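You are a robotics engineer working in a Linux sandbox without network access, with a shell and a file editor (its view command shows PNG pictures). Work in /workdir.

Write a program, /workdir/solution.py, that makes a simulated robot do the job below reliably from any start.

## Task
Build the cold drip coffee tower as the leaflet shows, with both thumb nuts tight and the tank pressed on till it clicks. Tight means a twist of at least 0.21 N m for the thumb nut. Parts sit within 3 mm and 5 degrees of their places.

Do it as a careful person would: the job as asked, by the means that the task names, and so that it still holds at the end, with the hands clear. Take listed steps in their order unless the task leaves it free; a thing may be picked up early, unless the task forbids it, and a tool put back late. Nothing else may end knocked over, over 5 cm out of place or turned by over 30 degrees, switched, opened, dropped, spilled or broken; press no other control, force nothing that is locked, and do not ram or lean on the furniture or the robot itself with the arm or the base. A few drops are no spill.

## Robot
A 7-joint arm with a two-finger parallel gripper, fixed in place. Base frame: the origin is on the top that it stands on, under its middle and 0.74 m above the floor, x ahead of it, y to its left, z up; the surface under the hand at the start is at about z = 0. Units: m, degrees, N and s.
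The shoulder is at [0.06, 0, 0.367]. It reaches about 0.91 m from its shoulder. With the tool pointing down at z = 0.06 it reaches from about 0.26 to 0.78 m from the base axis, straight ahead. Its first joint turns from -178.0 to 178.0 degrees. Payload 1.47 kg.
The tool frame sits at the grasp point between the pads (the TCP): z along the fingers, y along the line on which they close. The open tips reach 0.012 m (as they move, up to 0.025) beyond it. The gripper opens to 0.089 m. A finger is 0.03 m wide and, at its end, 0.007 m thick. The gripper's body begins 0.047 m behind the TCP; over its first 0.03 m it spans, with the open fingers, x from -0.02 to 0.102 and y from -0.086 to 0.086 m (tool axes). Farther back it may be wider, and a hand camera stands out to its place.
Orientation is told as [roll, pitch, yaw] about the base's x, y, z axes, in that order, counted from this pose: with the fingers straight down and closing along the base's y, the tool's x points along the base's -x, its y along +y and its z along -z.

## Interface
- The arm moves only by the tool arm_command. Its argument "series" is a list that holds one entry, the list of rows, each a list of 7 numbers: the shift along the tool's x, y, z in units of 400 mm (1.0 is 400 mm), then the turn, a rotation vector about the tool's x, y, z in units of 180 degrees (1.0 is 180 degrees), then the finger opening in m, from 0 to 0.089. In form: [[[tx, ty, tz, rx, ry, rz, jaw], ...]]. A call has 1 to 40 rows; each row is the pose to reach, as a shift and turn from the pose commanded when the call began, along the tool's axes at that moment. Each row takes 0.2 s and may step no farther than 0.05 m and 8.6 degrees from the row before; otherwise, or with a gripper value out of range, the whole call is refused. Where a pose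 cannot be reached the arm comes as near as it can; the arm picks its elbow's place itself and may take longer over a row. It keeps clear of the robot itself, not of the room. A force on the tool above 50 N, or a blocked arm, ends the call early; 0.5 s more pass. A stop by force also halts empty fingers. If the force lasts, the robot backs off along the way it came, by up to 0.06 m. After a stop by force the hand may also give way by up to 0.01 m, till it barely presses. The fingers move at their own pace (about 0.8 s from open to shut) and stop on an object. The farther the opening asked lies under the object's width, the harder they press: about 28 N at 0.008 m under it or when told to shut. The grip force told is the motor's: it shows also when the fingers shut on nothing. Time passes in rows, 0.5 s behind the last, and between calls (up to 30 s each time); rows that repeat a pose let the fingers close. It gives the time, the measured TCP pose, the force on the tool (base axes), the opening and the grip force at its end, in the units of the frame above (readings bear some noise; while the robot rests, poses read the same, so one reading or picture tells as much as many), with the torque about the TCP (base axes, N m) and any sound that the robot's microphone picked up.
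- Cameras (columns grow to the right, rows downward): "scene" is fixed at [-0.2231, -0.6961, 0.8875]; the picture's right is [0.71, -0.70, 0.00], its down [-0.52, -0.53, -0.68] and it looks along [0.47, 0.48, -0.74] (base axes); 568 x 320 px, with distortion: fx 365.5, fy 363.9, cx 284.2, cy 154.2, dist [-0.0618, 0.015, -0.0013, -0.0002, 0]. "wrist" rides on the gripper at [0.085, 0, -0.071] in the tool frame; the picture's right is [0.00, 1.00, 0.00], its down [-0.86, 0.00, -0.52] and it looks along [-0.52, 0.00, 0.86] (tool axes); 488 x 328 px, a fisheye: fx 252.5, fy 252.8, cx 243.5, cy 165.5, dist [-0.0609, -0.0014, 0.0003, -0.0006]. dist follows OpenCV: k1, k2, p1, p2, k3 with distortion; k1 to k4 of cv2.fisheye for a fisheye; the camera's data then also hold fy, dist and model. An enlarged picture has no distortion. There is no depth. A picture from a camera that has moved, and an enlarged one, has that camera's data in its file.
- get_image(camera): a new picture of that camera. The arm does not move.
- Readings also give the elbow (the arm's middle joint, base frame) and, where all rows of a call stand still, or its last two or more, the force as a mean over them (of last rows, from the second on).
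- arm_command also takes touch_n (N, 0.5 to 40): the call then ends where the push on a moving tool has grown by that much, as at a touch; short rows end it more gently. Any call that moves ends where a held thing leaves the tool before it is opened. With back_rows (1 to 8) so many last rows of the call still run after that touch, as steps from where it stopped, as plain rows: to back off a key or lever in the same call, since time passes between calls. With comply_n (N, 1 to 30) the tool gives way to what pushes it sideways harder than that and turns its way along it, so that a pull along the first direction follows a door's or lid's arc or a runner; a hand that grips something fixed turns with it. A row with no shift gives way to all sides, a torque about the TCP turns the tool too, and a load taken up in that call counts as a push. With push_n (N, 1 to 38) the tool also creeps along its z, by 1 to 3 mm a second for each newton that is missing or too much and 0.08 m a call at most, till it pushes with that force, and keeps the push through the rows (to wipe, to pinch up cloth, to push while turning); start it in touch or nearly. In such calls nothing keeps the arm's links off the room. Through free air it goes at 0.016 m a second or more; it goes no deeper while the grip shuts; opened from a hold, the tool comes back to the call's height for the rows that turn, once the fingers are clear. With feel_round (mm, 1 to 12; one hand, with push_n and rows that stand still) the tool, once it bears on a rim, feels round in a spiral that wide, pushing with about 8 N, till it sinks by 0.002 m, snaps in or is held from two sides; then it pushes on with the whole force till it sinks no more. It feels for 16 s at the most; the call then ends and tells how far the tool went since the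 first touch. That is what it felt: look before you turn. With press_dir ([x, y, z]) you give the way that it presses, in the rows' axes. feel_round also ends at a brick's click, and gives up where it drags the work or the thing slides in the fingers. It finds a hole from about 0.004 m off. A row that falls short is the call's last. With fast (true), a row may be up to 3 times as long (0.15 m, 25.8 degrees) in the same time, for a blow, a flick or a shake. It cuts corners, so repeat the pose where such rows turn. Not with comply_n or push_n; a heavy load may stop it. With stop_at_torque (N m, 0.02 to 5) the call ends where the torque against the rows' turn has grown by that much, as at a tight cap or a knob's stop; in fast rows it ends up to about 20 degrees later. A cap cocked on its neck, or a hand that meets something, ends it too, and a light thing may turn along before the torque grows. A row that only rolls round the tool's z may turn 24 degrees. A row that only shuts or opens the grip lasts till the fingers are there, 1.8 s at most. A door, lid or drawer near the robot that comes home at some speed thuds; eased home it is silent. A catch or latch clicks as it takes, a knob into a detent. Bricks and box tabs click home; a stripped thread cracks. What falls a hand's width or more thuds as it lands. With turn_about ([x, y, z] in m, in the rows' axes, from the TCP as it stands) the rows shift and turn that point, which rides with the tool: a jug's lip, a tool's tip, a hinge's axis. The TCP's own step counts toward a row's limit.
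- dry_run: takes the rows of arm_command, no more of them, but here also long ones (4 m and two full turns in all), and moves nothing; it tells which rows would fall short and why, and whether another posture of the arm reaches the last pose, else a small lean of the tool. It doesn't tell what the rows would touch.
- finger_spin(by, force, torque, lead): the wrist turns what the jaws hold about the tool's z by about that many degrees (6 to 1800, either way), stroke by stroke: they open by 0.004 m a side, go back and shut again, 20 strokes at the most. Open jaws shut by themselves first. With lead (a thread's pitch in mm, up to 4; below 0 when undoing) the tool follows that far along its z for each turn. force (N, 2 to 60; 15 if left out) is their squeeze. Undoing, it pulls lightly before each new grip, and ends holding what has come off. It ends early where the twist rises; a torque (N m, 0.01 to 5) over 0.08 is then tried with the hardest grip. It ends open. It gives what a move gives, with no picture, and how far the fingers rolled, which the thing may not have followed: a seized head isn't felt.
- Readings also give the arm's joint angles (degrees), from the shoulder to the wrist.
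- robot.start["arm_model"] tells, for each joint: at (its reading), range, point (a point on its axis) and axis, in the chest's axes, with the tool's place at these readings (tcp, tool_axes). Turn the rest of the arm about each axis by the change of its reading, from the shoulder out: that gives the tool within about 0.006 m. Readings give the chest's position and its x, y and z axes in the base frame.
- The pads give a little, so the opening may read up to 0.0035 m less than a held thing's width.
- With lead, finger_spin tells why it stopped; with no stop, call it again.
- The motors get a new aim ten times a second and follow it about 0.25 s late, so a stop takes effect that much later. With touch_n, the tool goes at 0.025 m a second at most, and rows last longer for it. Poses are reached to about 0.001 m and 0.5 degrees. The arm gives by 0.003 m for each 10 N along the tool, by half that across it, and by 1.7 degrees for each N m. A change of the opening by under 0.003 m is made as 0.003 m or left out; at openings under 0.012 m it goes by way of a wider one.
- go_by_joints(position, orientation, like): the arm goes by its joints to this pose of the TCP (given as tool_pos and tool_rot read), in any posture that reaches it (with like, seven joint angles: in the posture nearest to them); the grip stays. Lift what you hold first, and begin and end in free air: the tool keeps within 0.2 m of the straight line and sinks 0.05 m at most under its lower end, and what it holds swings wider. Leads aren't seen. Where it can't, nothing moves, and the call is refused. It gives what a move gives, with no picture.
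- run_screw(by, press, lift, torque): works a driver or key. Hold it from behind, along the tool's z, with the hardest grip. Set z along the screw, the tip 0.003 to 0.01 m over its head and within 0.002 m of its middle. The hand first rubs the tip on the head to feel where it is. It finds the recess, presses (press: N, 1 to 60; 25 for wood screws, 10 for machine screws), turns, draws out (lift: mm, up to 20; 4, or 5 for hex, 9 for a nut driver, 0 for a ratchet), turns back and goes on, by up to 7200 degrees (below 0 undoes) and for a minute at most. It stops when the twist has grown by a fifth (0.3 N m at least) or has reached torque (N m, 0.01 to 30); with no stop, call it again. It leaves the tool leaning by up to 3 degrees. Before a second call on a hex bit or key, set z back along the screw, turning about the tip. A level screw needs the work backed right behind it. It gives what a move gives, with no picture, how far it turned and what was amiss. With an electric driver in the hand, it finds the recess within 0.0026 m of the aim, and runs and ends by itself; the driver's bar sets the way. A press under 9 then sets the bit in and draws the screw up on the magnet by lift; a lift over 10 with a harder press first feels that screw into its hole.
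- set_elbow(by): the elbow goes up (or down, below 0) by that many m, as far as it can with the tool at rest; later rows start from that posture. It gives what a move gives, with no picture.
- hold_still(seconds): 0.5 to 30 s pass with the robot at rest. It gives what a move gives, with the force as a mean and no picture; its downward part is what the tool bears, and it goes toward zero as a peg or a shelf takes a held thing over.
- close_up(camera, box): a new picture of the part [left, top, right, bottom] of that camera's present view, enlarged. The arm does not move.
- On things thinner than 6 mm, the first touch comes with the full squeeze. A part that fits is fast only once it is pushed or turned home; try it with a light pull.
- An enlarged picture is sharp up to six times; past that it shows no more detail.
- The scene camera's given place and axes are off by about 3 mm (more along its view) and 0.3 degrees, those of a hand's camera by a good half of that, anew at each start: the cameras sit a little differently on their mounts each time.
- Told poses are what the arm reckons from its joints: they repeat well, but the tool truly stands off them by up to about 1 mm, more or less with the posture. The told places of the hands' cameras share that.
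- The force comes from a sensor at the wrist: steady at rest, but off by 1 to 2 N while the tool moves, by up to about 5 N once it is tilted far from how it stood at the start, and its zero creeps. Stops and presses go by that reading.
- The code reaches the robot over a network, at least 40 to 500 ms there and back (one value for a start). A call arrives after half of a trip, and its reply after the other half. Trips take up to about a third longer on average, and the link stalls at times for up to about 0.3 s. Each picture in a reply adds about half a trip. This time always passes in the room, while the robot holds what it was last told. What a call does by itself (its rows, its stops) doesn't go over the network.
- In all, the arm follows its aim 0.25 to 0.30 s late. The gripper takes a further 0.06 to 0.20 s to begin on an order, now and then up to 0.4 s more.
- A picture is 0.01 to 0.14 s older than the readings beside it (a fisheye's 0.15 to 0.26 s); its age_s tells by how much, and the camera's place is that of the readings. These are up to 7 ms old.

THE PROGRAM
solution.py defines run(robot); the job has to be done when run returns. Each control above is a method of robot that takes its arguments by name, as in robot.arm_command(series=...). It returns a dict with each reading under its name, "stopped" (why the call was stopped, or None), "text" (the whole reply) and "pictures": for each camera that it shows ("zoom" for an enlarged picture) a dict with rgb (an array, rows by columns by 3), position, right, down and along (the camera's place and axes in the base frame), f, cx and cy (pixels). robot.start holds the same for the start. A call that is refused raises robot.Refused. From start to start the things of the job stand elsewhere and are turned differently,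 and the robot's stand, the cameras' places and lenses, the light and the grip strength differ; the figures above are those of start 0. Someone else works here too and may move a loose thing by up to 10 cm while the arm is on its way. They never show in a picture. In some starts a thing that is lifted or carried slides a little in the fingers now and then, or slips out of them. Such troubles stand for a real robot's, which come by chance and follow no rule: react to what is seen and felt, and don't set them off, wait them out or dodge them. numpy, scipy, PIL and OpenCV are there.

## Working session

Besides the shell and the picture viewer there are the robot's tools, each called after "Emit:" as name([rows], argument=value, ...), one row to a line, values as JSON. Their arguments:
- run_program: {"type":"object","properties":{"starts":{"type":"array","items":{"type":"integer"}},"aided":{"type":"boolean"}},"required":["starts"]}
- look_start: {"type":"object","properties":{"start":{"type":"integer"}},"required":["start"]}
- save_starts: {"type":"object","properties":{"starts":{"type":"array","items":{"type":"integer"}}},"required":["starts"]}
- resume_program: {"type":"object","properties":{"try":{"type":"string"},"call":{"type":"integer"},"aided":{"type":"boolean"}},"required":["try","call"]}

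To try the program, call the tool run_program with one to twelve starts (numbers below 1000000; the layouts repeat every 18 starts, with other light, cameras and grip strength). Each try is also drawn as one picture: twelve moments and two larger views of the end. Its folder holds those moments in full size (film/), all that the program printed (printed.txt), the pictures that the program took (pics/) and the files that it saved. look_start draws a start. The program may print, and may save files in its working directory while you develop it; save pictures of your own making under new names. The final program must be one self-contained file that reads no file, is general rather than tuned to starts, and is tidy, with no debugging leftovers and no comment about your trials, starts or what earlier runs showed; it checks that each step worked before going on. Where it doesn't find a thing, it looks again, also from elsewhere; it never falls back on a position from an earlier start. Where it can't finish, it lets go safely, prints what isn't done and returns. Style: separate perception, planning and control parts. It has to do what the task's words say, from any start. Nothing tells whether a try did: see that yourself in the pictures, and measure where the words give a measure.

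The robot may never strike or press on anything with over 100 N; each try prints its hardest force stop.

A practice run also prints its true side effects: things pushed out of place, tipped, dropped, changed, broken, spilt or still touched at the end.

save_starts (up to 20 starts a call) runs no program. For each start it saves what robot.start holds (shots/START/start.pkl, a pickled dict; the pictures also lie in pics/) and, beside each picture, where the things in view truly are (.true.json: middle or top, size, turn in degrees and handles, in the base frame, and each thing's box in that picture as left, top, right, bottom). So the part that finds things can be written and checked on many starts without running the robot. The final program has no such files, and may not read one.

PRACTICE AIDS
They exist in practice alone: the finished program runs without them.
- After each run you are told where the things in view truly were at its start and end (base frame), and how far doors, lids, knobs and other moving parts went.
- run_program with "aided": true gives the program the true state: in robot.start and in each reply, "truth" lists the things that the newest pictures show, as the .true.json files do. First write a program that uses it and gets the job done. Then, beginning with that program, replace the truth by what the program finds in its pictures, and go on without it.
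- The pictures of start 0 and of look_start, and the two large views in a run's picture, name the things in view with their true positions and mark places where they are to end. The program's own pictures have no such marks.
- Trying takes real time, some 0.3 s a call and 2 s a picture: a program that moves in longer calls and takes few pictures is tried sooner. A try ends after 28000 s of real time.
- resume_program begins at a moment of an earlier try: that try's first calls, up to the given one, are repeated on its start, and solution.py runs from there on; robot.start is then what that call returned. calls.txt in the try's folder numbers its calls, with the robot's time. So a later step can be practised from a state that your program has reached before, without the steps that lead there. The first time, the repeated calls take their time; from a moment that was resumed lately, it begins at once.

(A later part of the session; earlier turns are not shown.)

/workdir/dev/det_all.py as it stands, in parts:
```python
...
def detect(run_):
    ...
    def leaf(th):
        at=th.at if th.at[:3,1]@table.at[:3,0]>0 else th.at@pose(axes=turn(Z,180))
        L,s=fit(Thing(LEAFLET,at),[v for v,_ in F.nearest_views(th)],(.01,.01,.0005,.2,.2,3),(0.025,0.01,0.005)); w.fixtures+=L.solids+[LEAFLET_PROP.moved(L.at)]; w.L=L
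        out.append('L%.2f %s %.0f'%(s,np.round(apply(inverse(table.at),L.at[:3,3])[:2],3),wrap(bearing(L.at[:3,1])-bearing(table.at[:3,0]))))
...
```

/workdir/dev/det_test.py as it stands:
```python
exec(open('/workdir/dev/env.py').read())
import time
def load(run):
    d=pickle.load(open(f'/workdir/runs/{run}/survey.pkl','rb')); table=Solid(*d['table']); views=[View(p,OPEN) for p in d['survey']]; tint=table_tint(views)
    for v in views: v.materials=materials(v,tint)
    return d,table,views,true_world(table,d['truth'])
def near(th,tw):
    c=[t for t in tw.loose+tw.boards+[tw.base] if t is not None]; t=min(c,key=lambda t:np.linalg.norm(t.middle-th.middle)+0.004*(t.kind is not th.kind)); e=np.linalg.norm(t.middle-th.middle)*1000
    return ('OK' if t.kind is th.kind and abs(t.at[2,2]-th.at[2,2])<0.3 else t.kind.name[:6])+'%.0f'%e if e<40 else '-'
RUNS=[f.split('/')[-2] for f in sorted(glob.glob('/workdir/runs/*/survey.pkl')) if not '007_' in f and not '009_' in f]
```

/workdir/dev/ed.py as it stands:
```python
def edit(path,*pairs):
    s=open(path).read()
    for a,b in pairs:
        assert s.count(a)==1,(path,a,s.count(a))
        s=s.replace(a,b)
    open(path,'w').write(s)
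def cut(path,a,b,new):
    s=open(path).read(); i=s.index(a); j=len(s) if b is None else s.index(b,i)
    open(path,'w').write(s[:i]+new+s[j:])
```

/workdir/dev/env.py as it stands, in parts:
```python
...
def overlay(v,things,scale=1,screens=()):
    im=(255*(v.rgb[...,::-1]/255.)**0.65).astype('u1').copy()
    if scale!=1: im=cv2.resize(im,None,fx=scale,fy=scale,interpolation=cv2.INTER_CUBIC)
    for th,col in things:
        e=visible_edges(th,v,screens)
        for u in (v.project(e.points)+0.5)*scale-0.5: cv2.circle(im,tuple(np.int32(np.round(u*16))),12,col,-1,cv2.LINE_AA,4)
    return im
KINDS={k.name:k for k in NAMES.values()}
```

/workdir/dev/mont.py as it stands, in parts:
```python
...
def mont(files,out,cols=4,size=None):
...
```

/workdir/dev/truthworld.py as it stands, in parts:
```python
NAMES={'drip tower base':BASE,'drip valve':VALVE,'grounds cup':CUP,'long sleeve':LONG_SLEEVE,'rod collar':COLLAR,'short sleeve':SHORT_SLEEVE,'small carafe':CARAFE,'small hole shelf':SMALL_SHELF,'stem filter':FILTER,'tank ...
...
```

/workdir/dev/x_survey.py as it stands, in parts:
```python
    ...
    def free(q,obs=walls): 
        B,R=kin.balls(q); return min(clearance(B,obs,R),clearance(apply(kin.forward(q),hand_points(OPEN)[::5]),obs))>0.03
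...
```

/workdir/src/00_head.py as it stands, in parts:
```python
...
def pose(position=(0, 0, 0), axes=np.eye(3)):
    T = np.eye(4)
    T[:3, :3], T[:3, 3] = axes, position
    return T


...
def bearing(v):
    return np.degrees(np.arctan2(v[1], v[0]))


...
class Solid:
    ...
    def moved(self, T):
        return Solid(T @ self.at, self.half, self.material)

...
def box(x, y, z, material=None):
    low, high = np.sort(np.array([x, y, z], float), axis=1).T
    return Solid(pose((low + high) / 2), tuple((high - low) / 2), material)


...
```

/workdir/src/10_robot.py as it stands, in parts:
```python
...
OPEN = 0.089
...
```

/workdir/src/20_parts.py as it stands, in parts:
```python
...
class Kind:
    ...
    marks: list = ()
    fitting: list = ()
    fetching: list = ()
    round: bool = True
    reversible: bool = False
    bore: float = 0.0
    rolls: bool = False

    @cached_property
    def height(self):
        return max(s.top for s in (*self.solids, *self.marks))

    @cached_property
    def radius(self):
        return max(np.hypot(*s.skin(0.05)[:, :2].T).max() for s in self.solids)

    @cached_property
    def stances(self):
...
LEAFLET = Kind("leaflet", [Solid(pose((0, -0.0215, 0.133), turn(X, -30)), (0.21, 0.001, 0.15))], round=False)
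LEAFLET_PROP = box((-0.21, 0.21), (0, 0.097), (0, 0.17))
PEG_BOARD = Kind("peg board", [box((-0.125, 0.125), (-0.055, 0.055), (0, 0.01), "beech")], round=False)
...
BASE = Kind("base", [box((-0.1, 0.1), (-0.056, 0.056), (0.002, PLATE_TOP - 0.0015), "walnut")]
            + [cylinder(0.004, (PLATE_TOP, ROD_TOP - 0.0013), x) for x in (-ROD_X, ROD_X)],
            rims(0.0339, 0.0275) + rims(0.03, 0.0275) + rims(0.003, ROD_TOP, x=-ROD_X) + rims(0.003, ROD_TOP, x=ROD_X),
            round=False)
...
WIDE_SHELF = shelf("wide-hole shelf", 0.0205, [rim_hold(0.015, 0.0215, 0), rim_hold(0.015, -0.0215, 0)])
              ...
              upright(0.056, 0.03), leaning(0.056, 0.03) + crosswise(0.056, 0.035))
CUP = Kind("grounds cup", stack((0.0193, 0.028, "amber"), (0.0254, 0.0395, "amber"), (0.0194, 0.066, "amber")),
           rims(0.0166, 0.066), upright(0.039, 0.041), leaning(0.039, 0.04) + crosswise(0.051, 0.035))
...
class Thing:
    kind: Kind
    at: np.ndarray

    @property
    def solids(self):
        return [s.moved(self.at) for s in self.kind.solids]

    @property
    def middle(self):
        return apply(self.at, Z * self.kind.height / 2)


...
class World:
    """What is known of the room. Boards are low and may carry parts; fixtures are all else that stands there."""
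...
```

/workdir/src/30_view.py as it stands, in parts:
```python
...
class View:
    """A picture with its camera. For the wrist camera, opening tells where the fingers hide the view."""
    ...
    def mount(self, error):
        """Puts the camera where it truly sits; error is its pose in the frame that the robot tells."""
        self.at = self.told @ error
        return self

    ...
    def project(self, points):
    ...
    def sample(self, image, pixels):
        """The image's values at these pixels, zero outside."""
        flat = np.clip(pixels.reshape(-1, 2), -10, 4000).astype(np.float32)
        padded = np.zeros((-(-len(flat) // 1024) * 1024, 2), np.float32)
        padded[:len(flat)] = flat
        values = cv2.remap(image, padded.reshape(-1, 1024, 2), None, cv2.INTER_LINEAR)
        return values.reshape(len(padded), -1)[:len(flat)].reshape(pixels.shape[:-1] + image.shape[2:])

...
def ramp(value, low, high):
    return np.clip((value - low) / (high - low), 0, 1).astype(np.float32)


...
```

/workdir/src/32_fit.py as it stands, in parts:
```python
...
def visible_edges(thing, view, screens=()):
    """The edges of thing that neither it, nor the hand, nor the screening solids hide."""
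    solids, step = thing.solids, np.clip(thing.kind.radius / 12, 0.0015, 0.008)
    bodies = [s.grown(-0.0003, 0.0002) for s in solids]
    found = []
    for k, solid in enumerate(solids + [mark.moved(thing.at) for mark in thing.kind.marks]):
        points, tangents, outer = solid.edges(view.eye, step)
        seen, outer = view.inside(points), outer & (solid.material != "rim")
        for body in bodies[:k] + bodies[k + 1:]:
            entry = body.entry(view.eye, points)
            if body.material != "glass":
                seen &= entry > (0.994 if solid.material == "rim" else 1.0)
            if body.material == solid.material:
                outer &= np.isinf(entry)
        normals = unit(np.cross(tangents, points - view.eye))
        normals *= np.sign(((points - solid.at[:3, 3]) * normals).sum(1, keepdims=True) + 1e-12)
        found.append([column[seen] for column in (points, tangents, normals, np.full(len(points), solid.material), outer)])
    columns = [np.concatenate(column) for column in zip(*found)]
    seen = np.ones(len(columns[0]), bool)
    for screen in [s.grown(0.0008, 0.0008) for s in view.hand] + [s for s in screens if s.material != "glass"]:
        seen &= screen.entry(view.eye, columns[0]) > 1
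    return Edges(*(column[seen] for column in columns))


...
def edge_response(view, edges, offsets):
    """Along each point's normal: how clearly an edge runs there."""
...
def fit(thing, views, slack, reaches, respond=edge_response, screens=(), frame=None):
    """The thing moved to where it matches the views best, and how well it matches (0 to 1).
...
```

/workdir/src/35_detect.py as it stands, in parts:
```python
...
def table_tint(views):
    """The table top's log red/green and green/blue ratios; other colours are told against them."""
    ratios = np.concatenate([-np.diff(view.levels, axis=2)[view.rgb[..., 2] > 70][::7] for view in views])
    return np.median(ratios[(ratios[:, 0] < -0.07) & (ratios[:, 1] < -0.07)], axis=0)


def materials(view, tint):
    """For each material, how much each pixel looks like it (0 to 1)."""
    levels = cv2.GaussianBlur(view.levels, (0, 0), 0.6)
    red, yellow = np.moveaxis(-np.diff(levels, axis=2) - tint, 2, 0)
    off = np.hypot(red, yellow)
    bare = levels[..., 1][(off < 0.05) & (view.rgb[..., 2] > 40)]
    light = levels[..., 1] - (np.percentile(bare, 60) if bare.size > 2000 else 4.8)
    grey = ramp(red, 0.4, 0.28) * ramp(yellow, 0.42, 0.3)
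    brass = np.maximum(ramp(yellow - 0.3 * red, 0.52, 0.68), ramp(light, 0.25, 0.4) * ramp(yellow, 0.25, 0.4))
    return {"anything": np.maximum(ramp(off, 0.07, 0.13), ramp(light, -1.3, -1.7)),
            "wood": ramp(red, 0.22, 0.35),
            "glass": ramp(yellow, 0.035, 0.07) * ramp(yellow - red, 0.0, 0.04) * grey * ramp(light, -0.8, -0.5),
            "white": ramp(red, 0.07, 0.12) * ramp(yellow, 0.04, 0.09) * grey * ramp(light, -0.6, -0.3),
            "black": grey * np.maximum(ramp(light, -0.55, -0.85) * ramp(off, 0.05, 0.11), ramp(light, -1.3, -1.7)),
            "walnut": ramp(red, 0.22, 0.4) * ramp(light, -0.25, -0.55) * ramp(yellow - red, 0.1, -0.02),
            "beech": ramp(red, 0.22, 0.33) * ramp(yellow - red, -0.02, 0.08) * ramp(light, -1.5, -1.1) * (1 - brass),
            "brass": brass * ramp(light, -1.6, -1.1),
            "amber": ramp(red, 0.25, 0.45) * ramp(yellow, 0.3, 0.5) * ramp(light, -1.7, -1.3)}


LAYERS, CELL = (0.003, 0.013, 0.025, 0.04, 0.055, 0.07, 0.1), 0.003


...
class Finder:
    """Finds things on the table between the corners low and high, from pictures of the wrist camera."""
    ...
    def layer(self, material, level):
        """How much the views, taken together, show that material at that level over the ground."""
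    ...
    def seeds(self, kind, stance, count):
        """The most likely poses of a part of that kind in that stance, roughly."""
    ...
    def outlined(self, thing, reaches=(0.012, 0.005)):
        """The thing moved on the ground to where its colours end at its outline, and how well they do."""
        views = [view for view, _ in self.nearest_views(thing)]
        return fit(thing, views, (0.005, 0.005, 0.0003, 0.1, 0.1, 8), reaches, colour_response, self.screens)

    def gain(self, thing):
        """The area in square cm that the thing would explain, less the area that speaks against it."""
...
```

View /workdir/dev/v.png

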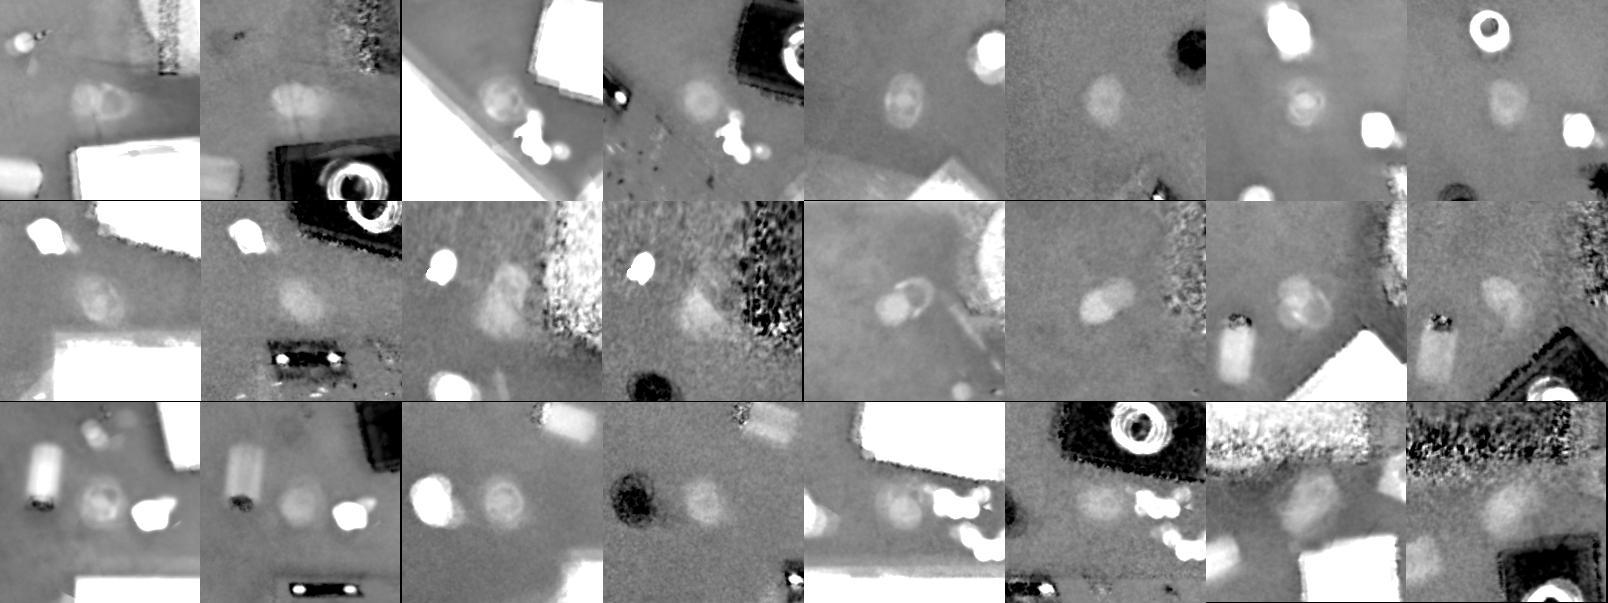

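```bash
cd /workdir; python3 - <<'E'
exec(open('dev/ed.py').read())
cut('src/35_detect.py','def materials','LAYERS, CELL','''def materials(view, tint):
    """For each material, how much each pixel looks like it (0 to 1)."""
    levels = cv2.GaussianBlur(view.levels, (0, 0), np.clip(view.focal[0] / 800, 0.6, 1.5))
    red, yellow = np.moveaxis(-np.diff(levels, axis=2) - tint, 2, 0)
    off, green = np.hypot(red, yellow), yellow - red
    bare = levels[..., 1][(off < 0.05) & (view.rgb[..., 2] > 40)]
    light = levels[..., 1] - (np.percentile(bare, 60) if bare.size > 2000 else 4.8)
    grey, lit = ramp(red, 0.38, 0.26) * ramp(yellow, 0.42, 0.3), ramp(light, -0.7, -0.4)
    brass = ramp(green, 0.28, 0.42) * ramp(yellow, 0.3, 0.5) * ramp(light, -1.9, -1.4)
    sheen = cv2.GaussianBlur(np.clip(green - 0.4 * red, -0.08, 0.08), (0, 0), np.clip(view.focal[0] / 300, 0.8, 4))
    return {"anything": np.maximum(ramp(off, 0.07, 0.13), ramp(light, -1.3, -1.7)),
            "glass": ramp(sheen, 0.01, 0.036) * ramp(red, 0.2, 0.13) * lit,
            "white": ramp(red, 0.06, 0.11) * ramp(yellow, 0.03, 0.08) * grey * lit,
            "black": grey * ramp(light, -0.4, -0.7) * np.maximum(ramp(red, 0.01, 0.06), ramp(light, -0.9, -1.3)),
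            "wood": ramp(red, 0.22, 0.35),
            "walnut": ramp(red, 0.2, 0.36) * ramp(light, -0.2, -0.5) * np.maximum(ramp(green, 0.06, -0.04), ramp(light, -1.5, -1.9)),
            "beech": ramp(red, 0.22, 0.33) * ramp(green, -0.02, 0.08) * ramp(light, -1.5, -1.1) * (1 - brass),
            "brass": brass,
            "amber": ramp(red, 0.08, 0.16) * ramp(yellow, 0.08, 0.16) * ramp(light, -1.7, -1.3)}


''')
edit('src/20_parts.py',('(0.0254, 0.0395, "amber")','(0.0254, 0.0395, "brass")'),
('LEAFLET_PROP = box((-0.21, 0.21), (0, 0.097), (0, 0.17))','LEAFLET_PROP = [box((-0.21, 0.21), (-0.0965 + 0.577 * top, 0.097), (0, top)) for top in (0.01, 0.05, 0.11, 0.17)]'))
edit('dev/det_all.py',('[LEAFLET_PROP.moved(L.at)]','[s.moved(L.at) for s in LEAFLET_PROP]'))
E
cat >> src/32_fit.py <<'E'


def evidence(thing, views, screens=()):
    """How well the views show the edges of thing (0 to 1), and the mean length of these edges."""
    found = [(view, visible_edges(thing, view, screens)) for view in views]
    responses = [edge_response(view, edges, np.linspace(-0.002, 0.002, 41))[0][:, 16:25].max(1)
                 for view, edges in found if len(edges.points) > 5]
    if not responses:
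        return 0.0, 0.0
    return np.concatenate(responses).mean(), sum(map(len, responses)) * thing.kind.edge_step / len(views)
E
python3 - <<'E'
exec(open('/workdir/dev/ed.py').read())
edit('/workdir/src/32_fit.py',('solids, step = thing.solids, np.clip(thing.kind.radius / 12, 0.0015, 0.008)','solids = thing.solids'),('solid.edges(view.eye, step)','solid.edges(view.eye, thing.kind.edge_step)'))
edit('/workdir/src/20_parts.py',('''    @cached_property
    def stances''','''    @property
    def edge_step(self):
        return np.clip(self.radius / 12, 0.0015, 0.008)

    @cached_property
    def stances'''))
E
cat > /tmp/a.py <<'E'
exec(open('/workdir/dev/det_test.py').read())
MOUNT={18:pose((0.0001,0.0019,-0.0012),Rotation.from_rotvec([-0.108,0.107,-0.171],degrees=True).as_matrix()),32:pose((0.0004,-0.0011,0.002),Rotation.from_rotvec([0.09,0,0.034],degrees=True).as_matrix())}
print({k.name:[int(np.degrees(np.arccos(s[2,2]))) for s in k.stances] for k in KINDS.values()})
for s in (18,32):
    d,table,views,tw=load(f'010_start{s}'); tint=table_tint(views); w=World(table,boards=tw.boards,base=tw.base)
    for n,c,p in d['close']:
        if n not in NAMES or NAMES[n] is BASE or p is None: continue
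        v=View(p,OPEN).mount(MOUNT[s]); v.materials=materials(v,tint); c=np.array(c)+0.004; t0=time.time()
        F=Finder(w,[v],c-0.035,c+0.035); res=[]
        for kind in KINDS.values():
            if kind is BASE or kind.round!=NAMES[n].round: continue
            for st in range(len(kind.stances)):
                for seed in F.seeds(kind,st,1):
                    th,cs=F.outlined(seed)
                    if cs<0.2: continue
                    th,_=fit(th,[v],(.002,.002,.0005,1,1,3),(0.004,0.0015),screens=F.screens); es,L=evidence(th,[v],F.screens)
                    res.append(((es-0.45)*L*100,kind.name[:7],int(np.degrees(np.arccos(np.clip(th.at[2,2],-1,1)))),cs,F.gain(th),es,near(th,tw)))
        print(n[:12].ljust(12),'%.0fs'%(time.time()-t0),' | '.join('%.1f %s(%d) c%.2f g%.0f e%.2f %s'%r for r in sorted(res)[::-1][:3]),flush=True)
E
export OMP_NUM_THREADS=1 OPENBLAS_NUM_THREADS=1; python3 /tmp/a.py
```

```text
{'base': [0], 'drip valve': [0, 67, 146], 'grounds cup': [0, 180, 77], 'long sleeve': [0, 89], 'collar': [0, 89], 'short sleeve': [0, 89], 'carafe': [0, 180, 89], 'small-hole shelf': [0], 'stem filter': [0, 96], 'lid': [0, 180, 140], 'thumb nut': [0, 89, 180], 'tank': [0, 89, 180], 'wide-hole shelf': [0]}
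short sleeve 1s 14.8 short s(0) c0.84 g4 e0.99 OK1 | 6.9 long sl(0) c0.64 g2 e0.66 short 15 | 4.6 collar(0) c0.39 g-1 e0.74 short 34
rod collar   0s 8.2 collar(0) c0.97 g3 e0.97 OK1 | 2.4 collar(89) c0.48 g1 e0.64 collar9 | -0.9 stem fi(0) c0.21 g-1 e0.42 -
rod collar   1s 14.5 long sl(0) c0.68 g5 e0.88 OK1 | 7.4 short s(0) c0.76 g4 e0.72 long s19 | 7.0 collar(0) c0.61 g1 e0.89 OK0
long sleeve  1s 17.9 long sl(0) c0.85 g5 e0.98 OK0 | 10.9 short s(0) c0.83 g4 e0.84 long s15 | 4.8 short s(89) c0.49 g4 e0.62 collar34
wide hole sh 0s 
long sleeve  1s 18.0 long sl(0) c0.77 g5 e0.99 OK1 | 7.4 short s(1) c0.83 g4 e0.72 long s20 | 5.2 short s(90) c0.55 g4 e0.64 -
thumb nut    1s 9.4 thumb n(0) c0.95 g4 e0.96 OK1 | 5.3 thumb n(179) c0.96 g4 e0.67 thumb 2 | 1.4 collar(0) c0.24 g-1 e0.54 thumb 6
short sleeve 1s 14.9 short s(0) c0.89 g4 e0.99 OK1 | 11.1 long sl(0) c0.71 g4 e0.78 short 15 | 3.4 short s(89) c0.46 g2 e0.57 short 27
small hole s 0s 
thumb nut    1s 5.6 thumb n(0) c0.92 g4 e0.75 OK2 | 3.5 drip va(146) c0.42 g2 e0.58 thumb 11 | 3.3 drip va(68) c0.38 g2 e0.56 thumb 8
water tank   1s 12.4 tank(89) c0.86 g26 e0.62 OK1 | 3.1 collar(90) c0.52 g1 e0.64 tank34 | 3.1 collar(0) c0.62 g2 e0.65 tank38
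small carafe 1s 12.3 carafe(0) c0.46 g9 e0.59 OK1 | -0.6 tank(179) c0.23 g8 e0.44 carafe6 | -3.1 tank(0) c0.21 g7 e0.41 carafe4
stem filter  1s 14.2 stem fi(0) c0.94 g5 e0.85 OK1 | 0.4 collar(90) c0.53 g1 e0.47 stem f37 | -0.6 collar(0) c0.41 g0 e0.41 -
grounds cup  1s 20.8 grounds(0) c0.55 g12 e0.99 OK1 | 15.2 grounds(179) c0.54 g12 e0.99 ground1 | 1.4 thumb n(90) c0.34 g-0 e0.52 ground28
drip valve   1s 13.3 drip va(0) c0.92 g6 e0.96 OK1 | 2.5 collar(0) c0.24 g-1 e0.61 drip v17 | 1.1 thumb n(90) c0.45 g2 e0.50 drip v8
tank lid     1s 27.5 lid(1) c0.97 g15 e0.93 OK1 | 8.4 lid(141) c0.74 g9 e0.62 lid15 | 4.3 grounds(179) c0.21 g10 e0.55 lid23
rod collar   0s 8.7 collar(0) c0.97 g3 e1.00 OK1 | 0.1 collar(89) c0.69 g2 e0.46 collar8 | -7.3 stem fi(0) c0.20 g-2 e0.24 -
wide hole sh 0s 42.1 wide-ho(0) c0.92 g25 e0.87 OK0 | 36.4 small-h(0) c0.92 g25 e0.82 wide-h0
rod collar   1s 7.8 collar(0) c0.97 g3 e0.94 OK1 | 2.1 collar(89) c0.66 g2 e0.58 collar8 | -5.7 stem fi(0) c0.21 g-1 e0.28 -
small hole s 0s 47.2 small-h(0) c0.90 g30 e0.93 OK1 | 38.1 wide-ho(0) c0.90 g25 e0.83 small-1
long sleeve  1s 17.8 long sl(0) c0.92 g6 e0.98 OK10 | 10.8 short s(0) c0.85 g4 e0.84 long s25 | 3.6 long sl(89) c0.35 g3 e0.56 -
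long sleeve  1s 18.1 long sl(0) c0.75 g5 e0.99 OK10 | 6.8 short s(0) c0.76 g4 e0.70 long s31 | 2.0 short s(90) c0.37 g2 e0.52 -
short sleeve 1s 14.3 short s(0) c0.87 g4 e0.97 OK1 | 6.3 long sl(0) c0.67 g3 e0.64 short 15 | 0.3 collar(0) c0.25 g-1 e0.47 short 34
short sleeve 1s 14.5 short s(0) c0.82 g4 e0.97 OK0 | 4.4 long sl(0) c0.64 g2 e0.58 short 15 | 2.1 collar(0) c0.49 g-0 e0.58 short 34
thumb nut    1s 9.2 thumb n(0) c0.95 g4 e0.95 OK1 | 4.8 thumb n(179) c0.96 g4 e0.64 thumb 2 | -0.3 thumb n(89) c0.66 g3 e0.43 thumb 9
thumb nut    1s 9.2 thumb n(0) c0.95 g4 e0.95 OK0 | 4.8 thumb n(179) c0.96 g4 e0.64 thumb 2 | -1.0 thumb n(89) c0.61 g3 e0.40 thumb 8
drip valve   1s 13.6 drip va(0) c0.94 g6 e0.97 OK1 | 1.3 collar(90) c0.35 g-0 e0.53 drip v13 | 1.3 thumb n(0) c0.51 g4 e0.52 drip v13
small carafe 1s 11.8 carafe(0) c0.43 g9 e0.58 OK1 | -5.0 tank(178) c0.23 g8 e0.38 carafe5 | -9.6 carafe(179) c0.35 g8 e0.34 carafe1
water tank   1s 18.8 tank(90) c0.85 g25 e0.70 OK1 | 1.4 collar(0) c0.59 g2 e0.54 tank38 | 1.2 stem fi(0) c0.27 g1 e0.49 -
tank lid     1s 26.1 lid(1) c0.97 g15 e0.91 OK1 | 4.8 lid(140) c0.72 g9 e0.55 lid14 | 3.8 lid(179) c0.24 g13 e0.53 lid7
stem filter  1s 16.0 stem fi(0) c0.94 g5 e0.91 OK1 | -0.4 collar(89) c0.52 g1 e0.43 stem f38 | -1.5 collar(0) c0.41 g0 e0.35 -
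grounds cup  1s 27.1 grounds(0) c0.71 g14 e0.97 OK1 | 21.0 grounds(178) c0.70 g14 e0.96 ground1 | 3.1 drip va(0) c0.40 g1 e0.57 ground16
```

```bash
cd /workdir
grep -n "finger_spin\|=== STEP\|down to\|push" runs/012_start18/log.txt | cut -c1-520 | sed -n 18,60p
```

```text
401:# down to [ 0.6 -0.1  2.3] [-0.6 -0.5 -0.6]
408:# === STEP 9 collar call 340
446:# down to [ 0.   0.  21.8] [-0.5 -0.8  0.3]
453:# === STEP 10 collar call 378
491:# down to [-0.1 -0.4 22.7] [-0.6 -0.7  0.1]
498:# === STEP 11 thumb nut call 416
538:451 [828] finger_spin {'by': 720, 'force': 15, 'torque': 0.3, 'lead': 1.25} 550.3 [0.2181, -0.1423, 0.2638] [0.2, -0.6, 4.9] [-0.2, -1.4, 0.0] [0.19, -0.03, 0.0] 0.0444 0.1 [-90.3, -71.8, 42.3, 165.5, 40.8, 82.8, 94.6] mean force: [-0.62, -1.56, -0.11] | fingers rolled: 630.0 | strokes: 7
543:455 [995] finger_spin {'by': 720, 'force': 15, 'torque': 0.3, 'lead': 1.25} 623.2 [0.2183, -0.1423, 0.2624] [0.1, -0.6, -15.8] [-0.1, -1.3, 0.4] [0.19, -0.03, 0.0] 0.044 0.2 [-92.4, -74.0, 44.0, 165.5, 42.8, 84.5, 113.4] mean force: [-0.28, -1.53, 0.38] | fingers rolled: 420.0 | strokes: 7
548:459 [1139] finger_spin {'by': 720, 'force': 15, 'torque': 0.3, 'lead': 1.25} 685.4 [0.218, -0.1421, 0.261] [0.2, -0.8, -16.2] [-0.6, -1.2, 0.5] [0.17, -0.09, 0.0] 0.0448 0.0 [-92.1, -73.9, 44.0, 165.9, 42.9, 84.2, 113.8] mean force: [-0.5, -1.27, 0.56] | fingers rolled: 280.0 | strokes: 6
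553:463 [1277] finger_spin {'by': 720, 'force': 15, 'torque': 0.3, 'lead': 1.25} 747.6 [0.2178, -0.1421, 0.2585] [0.3, -1.2, -16.9] [-0.6, -1.6, -0.1] [0.23, -0.1, 0.01] 0.0452 0.1 [-91.9, -74.0, 44.0, 166.4, 43.5, 83.8, 114.4] mean force: [-0.76, -1.38, -0.1] | fingers rolled: 280.0 | strokes: 6
564:# === STEP 12 thumb nut call 471
600:# down to [-0.1 -0.2 -0.1] [-0.6 -1.1  0.2]
645:541 [1472] finger_spin {'by': 720, 'force': 15, 'torque': 0.3, 'lead': 1.25} 870.0 [0.3572, -0.1278, 0.2632] [0.2, 0.6, -24.2] [-1.1, -1.6, 0.0] [0.24, -0.17, -0.01] 0.0444 0.0 [-69.1, -32.5, 43.8, 149.7, 26.0, 58.4, 159.4] mean force: [-0.99, -1.63, -0.2] | fingers rolled: 720.0 | strokes: 5
650:545 [1599] finger_spin {'by': 720, 'force': 15, 'torque': 0.3, 'lead': 1.25} 921.6 [0.3579, -0.1284, 0.2612] [0.7, 0.1, -24.6] [-1.0, -1.9, 0.2] [0.28, -0.16, 0.0] 0.0444 0.1 [-58.7, -28.3, 34.0, 150.7, 19.7, 55.1, 165.0] mean force: [-0.94, -1.88, 0.33] | fingers rolled: 720.0 | strokes: 5
655:549 [1727] finger_spin {'by': 720, 'force': 15, 'torque': 0.3, 'lead': 1.25} 973.8 [0.3585, -0.1279, 0.2593] [0.7, -0.2, -24.8] [-1.0, -2.0, 0.2] [0.29, -0.15, 0.0] 0.0444 0.0 [-58.8, -28.5, 34.4, 151.2, 20.2, 54.5, 165.0] mean force: [-0.96, -1.97, 0.17] | fingers rolled: 720.0 | strokes: 5
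660:553 [1778] finger_spin {'by': 720, 'force': 15, 'torque': 0.3, 'lead': 1.25} 995.5 [0.3583, -0.1279, 0.2593] [-0.7, 0.2, 146.4] [-1.3, -1.7, -0.2] [0.24, -0.2, 0.0] 0.0444 0.0 [-26.0, -23.8, 2.4, 152.0, 2.1, 51.5, 8.6] mean force: [-1.3, -1.52, -0.06] | fingers rolled: 1.0 | strokes: 2 | stopped: the twist at the wrist rose to the torque asked for
671:# === STEP 13 drip valve call 561
707:# down to [0.1 0.5 0.1] [-1.1 -1.8  0.4]
714:# === STEP 14 tank call 597
749:# down to [-0.   0.4  1.2] [-1.4 -2.8  0.6]
791:# down to [ 0.1  0.1 -4.1] [-1.1 -1.7  0.1]
792:664 [1915] arm_command {'series': '9 rows->[0.0, 0.0, 0.0, 0.0, 0.0, 0.0, 44.0]', 'push_n': 10} 1110.3 [0.2898, -0.137, 0.2837] [0.0, 0.4, 155.9] [-2.9, -1.0, 9.3] [0.37, -0.31, -0.01] 0.0552 27.5 [-17.3, -40.9, -12.7, 158.3, -9.3, 61.9, 1.5] mean force: [-2.39, -0.64, 7.75]
793:# push 10 [ 1.7 -1.2 -8.8] [-2.9 -1.   9.3]
794:665 [1928] arm_command {'series': '9 rows->[0.0, 0.0, 0.0, 0.0, 0.0, 0.0, 44.0]', 'push_n': 20} 1112.8 [0.2912, -0.1377, 0.2835] [-0.1, 0.9, 155.9] [-5.2, -0.3, 19.7] [0.43, -0.41, 0.05] 0.0552 28.2 [-17.4, -41.0, -12.8, 158.5, -9.4, 61.2, 1.4] mean force: [-4.51, 0.6, 18.13]
795:# push 20 [ 3.1 -1.9 -9. ] [-5.2 -0.3 19.7]
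796:666 [1942] arm_command {'series': '9 rows->[0.0, 0.0, 0.0, 0.0, 0.0, 0.0, 44.0]', 'push_n': 30} 1115.3 [0.2917, -0.138, 0.283] [-0.1, 1.3, 155.9] [-7.5, 0.8, 29.4] [0.27, -0.2, 0.03] 0.0556 27.8 [-17.4, -41.2, -12.8, 158.8, -9.4, 60.8, 1.4] mean force: [-7.22, 1.97, 28.28]
797:# push 30 [ 3.6 -2.2 -9.5] [-7.5  0.8 29.4]
798:667 [1956] arm_command {'series': '9 rows->[0.0, 0.0, 0.0, 0.0, 0.0, 0.0, 44.0]', 'push_n': 38} 1117.7 [0.2932, -0.1386, 0.2633] [-0.1, 1.1, 155.8] [-1.9, -1.8, 24.6] [0.32, -0.11, -0.03] 0.054 27.9 [-17.5, -38.8, -13.3, 160.8, -9.8, 56.5, 1.5] mean force: [-4.54, -0.04, 27.89]
799:# push 38 [  5.1  -2.8 -29.2] [-1.9 -1.8 24.6]
806:# === STEP 15 lid call 672
843:# down to [-0.3 -0.2 -3.9] [-2.3 -2.2  2.1]
```

```bash
cd /workdir; cat > /tmp/a.py <<'E'
exec(open('/workdir/dev/det_test.py').read())
def bare(v,tint):
    L=cv2.GaussianBlur(v.levels,(0,0),1); red,yellow=np.moveaxis(-np.diff(L,axis=2)-tint,2,0); b=L[...,1][(np.hypot(red,yellow)<0.05)&(v.rgb[...,2]>40)]
    return np.percentile(b,60) if b.size>2000 else 0
for s in ('010_start18','010_start32','013_start61','013_start70','013_start64'):
    d,table,views,tw=load(s); tint=table_tint(views)
    print(s,tint,np.round([bare(v,tint) for v in views],2),np.round([bare(View(p),tint) for *_,p in d.get('close',[]) if p],2))
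    for row in (d['calib'] if '013' in s else []):
        F=View(row[3]); out=[]
        for p in row[:3]:
            if p is None: continue
            v=View(p); jj,ii=np.meshgrid(np.arange(20,470,8),np.arange(20,470,8)); pts=v.eye+np.dstack([(jj-v.centre[0])/v.focal[0],(ii-v.centre[1])/v.focal[0],0*jj+1])@v.at[:3,:3].T
            out.append(np.median(v.levels[ii,jj]-F.sample(F.levels,F.project(pts)),axis=(0,1)))
        print('   zoom-full',*np.round(out,2))
        break
st=pickle.load(open('runs/012_start18/steps.pkl','rb')); d,table,views,tw=load('010_start18'); tint=table_tint(views)
print(np.round([bare(View(s['full']),tint) for s in st[::3]],2))
print([(b.kind.name,b.at[:3,3],bearing(b.at[:3,0])) for b in tw.boards])
E
python3 /tmp/a.py
```

```text
010_start18 [-0.1582 -0.1959] [4.8  4.92 4.92 4.78 4.82 4.86 4.63 4.76 4.66] [4.67 4.7  4.7  4.67 4.7  4.65 4.67 4.71 4.5  4.62 4.66 4.94 4.9  4.85 4.87 4.79 4.63 4.85 4.9 ]
010_start32 [-0.2261 -0.2158] [4.96 4.98 4.88 4.89 4.9  4.89 4.79 4.92 4.88 4.98] [4.96 4.97 4.77 4.92 4.85 4.81 4.72 4.85 4.75 4.72 4.82 4.98 4.85 4.9  4.99 4.9  5.03 5.04]
013_start61 [-0.1222 -0.1948] [4.7  4.81 4.69 4.78 4.93 4.79 4.77 4.96 4.92 4.81] []
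   zoom-full [-0.21 -0.21 -0.21] [-0.09 -0.1  -0.1 ] [-0.06 -0.07 -0.07]
013_start70 [-0.1809 -0.1911] [4.87 4.81 4.74 4.78 4.83 4.86 4.77 4.99 4.93 4.84] []
   zoom-full [0.04 0.04 0.04] [-0.09 -0.09 -0.09] [0.12 0.13 0.14]
013_start64 [-0.2059 -0.2357] [4.98 4.9  4.84 4.93 4.98 4.92 4.98 5.07 5.03 4.98] []
   zoom-full [-0.14 -0.14 -0.13] [-0.09 -0.09 -0.08] [0.03 0.03 0.04]
[4.65 4.75 4.63 4.78 4.9  4.66 4.96 4.68 4.83 4.8  4.9  4.66 4.99 4.78 4.67 4.81 4.56 4.98 4.65 4.62 4.99 4.86 4.88 4.58 4.53 4.85 4.82 4.89 4.84 4.91 4.86 4.8  4.98
 4.86]
[('peg board', array([0.4  , 0.112, 0.   ]), np.float64(-89.99999999999999)), ('shelf rest', array([0.2175, 0.0455, 0.    ]), np.float64(-96.00000000000001))]
```

```bash
cd /workdir; cat > /tmp/a.py <<'E'
exec(open('/workdir/dev/det_test.py').read())
d,table,views,tw=load(f'010_start18'); tint=table_tint(views); w=World(table,boards=tw.boards,base=tw.base); ims=[]
for n,c,p in d['close']:
    if 'shelf' not in n: continue
    v=View(p,OPEN); v.materials=materials(v,tint); c=np.array(c)+0.004
    F=Finder(w,[v],c-0.035,c+0.035); print(F.free.mean(),F.grid[...,2].mean(),F.layer('walnut',0.003).mean(),len(F.seeds(WIDE_SHELF,0,1)))
    ims+=[overlay(v,[]),(np.dstack([F.masks[0]*.4,v.materials['beech'],v.materials['walnut']])*255).astype('u1')]
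mont(ims,'dev/v.png',4,0.6)
E
python3 /tmp/a.py
```

```text
1.0 0.018229166666666668 0.59123737 1
1.0 0.016493055555555556 0.68201214 1
```

View /workdir/dev/v.png

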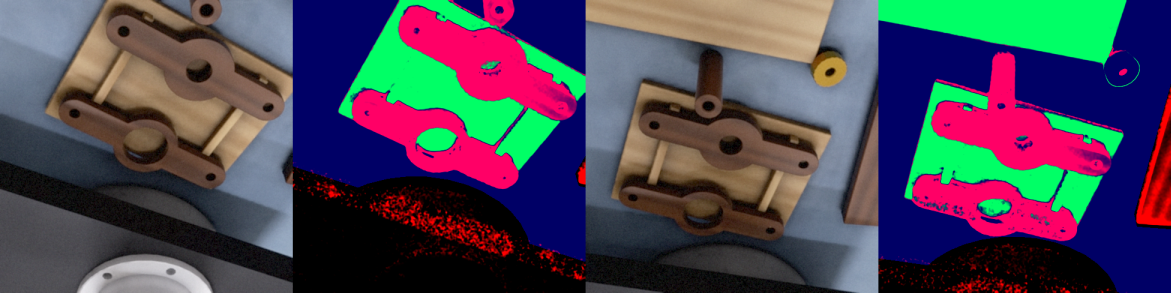

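```bash
cd /workdir; sed -n '436,446p' runs/012_start18/log.txt | cut -c1-600; grep -n "touch_n" runs/012_start18/log.txt | cut -c1-420 | sed -n '2p;4p;6p;8p;16p'; grep -c . runs/012_start18/calls.txt; grep -n -i "sound\|heard\|click\|thud" runs/012_start18/log.txt | cut -c1-400
```

```text
365 [505] close_up {'camera': 'wrist', 'box': [179.377, 151.604, 307.31, 279.537]} 
# above collar ([0.219, -0.143, 0.277], -39.0, 0, [0.273, 0.282]) expected [ 0.2185 -0.1429  0.2774]
366 [506] close_up {'camera': 'wrist', 'box': [204.19, 137.049, 284.19, 217.049]} 
367 [507] close_up {'camera': 'wrist', 'box': [36.048, 0.0, 116.048, 73.021]} 
368 [508] get_image {'camera': 'wrist'} 
369 [509] arm_command {'series': '1 rows->[0.1, 0.0, -0.0, -0.0, -0.0, 0.0, 12.0]'} 406.7 [0.2185, -0.143, 0.2994] [-0.1, 0.0, 141.0] [-0.3, -0.8, -0.2] [0.12, -0.05, 0.0] 0.024 28.5 [-88.4, -69.2, 35.8, 160.8, 33.3, 85.2, -38.2] 
370 [510] hold_still {'seconds': 0.5} 407.8 [0.2185, -0.143, 0.2994] [-0.1, 0.0, 141.0] [-0.4, -0.9, 0.1] [0.13, -0.06, -0.01] 0.024 28.3 [-88.4, -69.2, 35.8, 160.8, 33.3, 85.2, -38.2] mean force: [-0.28, -0.76, -0.02]
371 [511] arm_command {'series': '1 rows->[0.1, 0.3, 0.3, -0.1, 0.0, 0.0, 12.0]'} 408.6 [0.2185, -0.143, 0.2994] [-0.1, 0.0, 141.0] [-0.5, -1.1, -0.1] [0.16, -0.07, 0.0] 0.024 27.7 [-88.4, -69.2, 35.8, 160.8, 33.3, 85.2, -38.2] 
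372 [515] arm_command {'series': '2 rows->[0.0, -0.1, 57.0, 0.0, 0.0, 0.0, 12.0]', 'touch_n': 5} 410.9 [0.2182, -0.1435, 0.2676] [-0.1, 0.0, 141.0] [-0.6, -0.1, 0.2] [0.09, -0.07, 0.0] 0.024 28.0 [-86.9, -68.5, 39.7, 165.1, 37.2, 80.3, -38.3] stopped in row 2: the force on the tool changed by as much as was asked; the commanded pose now lies on the row's line, as far along as the tool got
373 [520] hold_still {'seconds': 0.5} 412.0 [0.2183, -0.1436, 0.2677] [-0.1, 0.0, 141.0] [-0.5, -0.8, 0.3] [0.13, -0.07, 0.0] 0.024 28.3 [-86.9, -68.5, 39.7, 165.1, 37.2, 80.3, -38.3] mean force: [-0.51, -0.65, 0.21]
# down to [ 0.   0.  21.8] [-0.5 -0.8  0.3]
37:32 [44] arm_command {'series': '7 rows->[180.8, 0.6, 182.7, 0.0, 0.0, 0.0, 9.0]', 'touch_n': 5} 39.3 [0.2182, -0.1428, 0.1067] [0.2, -44.7, 110.9] [-0.1, -0.1, 0.6] [-0.04, -0.03, 0.0] 0.0192 28.2 [-52.6, 16.9, -0.4, 143.6, 12.5, 63.7, 5.9] stopped in row 7: the force on the tool changed by as much as was asked; the commanded pose now lies on the row's line, as far along as the tool got
80:68 [91] arm_command {'series': '7 rows->[182.0, -1.0, 181.4, 0.0, 0.0, 0.0, 9.0]', 'touch_n': 5} 81.6 [0.3577, -0.1281, 0.1067] [0.4, -45.2, 140.7] [-0.3, 0.4, 0.9] [-0.06, -0.04, 0.05] 0.0192 27.2 [-28.8, 31.8, 0.4, 117.3, 7.3, 75.8, 6.0] stopped in row 7: the force on the tool changed by as much as was asked; the commanded pose now lies on the row's line, as far along as the tool got
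121:102 [137] arm_command {'series': '7 rows->[-0.5, 0.9, 257.0, 0.0, 0.0, 0.0, 44.0]', 'touch_n': 5} 122.2 [0.2882, -0.1363, 0.0732] [-0.2, 0.2, 155.9] [-0.1, -0.2, -0.9] [0.03, -0.02, 0.0] 0.0556 27.6 [2.1, 6.7, -24.9, 168.1, 28.4, 6.3, -26.9] stopped in row 7: the force on the tool changed by as much as was asked; the commanded pose now lies on the row's line, as far along as the tool got
164:137 [180] arm_command {'series': '4 rows->[0.0, -0.0, 152.0, 0.0, 0.0, 0.0, 3.0]', 'touch_n': 5} 159.8 [0.2904, -0.1568, 0.1503] [0.0, 0.0, -174.1] [0.0, -0.7, 0.5] [0.13, -0.02, 0.0] 0.0152 27.6 [-19.4, -15.7, -17.4, 167.1, -9.8, 28.3, -33.5] 
356:298 [421] arm_command {'series': '4 rows->[-0.2, 0.2, 142.0, 0.0, 0.0, 0.0, 9.0]', 'touch_n': 5} 337.1 [0.3574, -0.1274, 0.213] [0.1, -0.1, 141.1] [-0.2, -0.5, 0.6] [0.12, 0.04, 0.0] 0.0196 26.0 [-22.1, -17.7, -1.1, 155.6, -0.6, 42.2, 16.1] stopped in row 4: the force on the tool changed by as much as was asked; the commanded pose now lies on the row's line, as far along as the tool got
709
```

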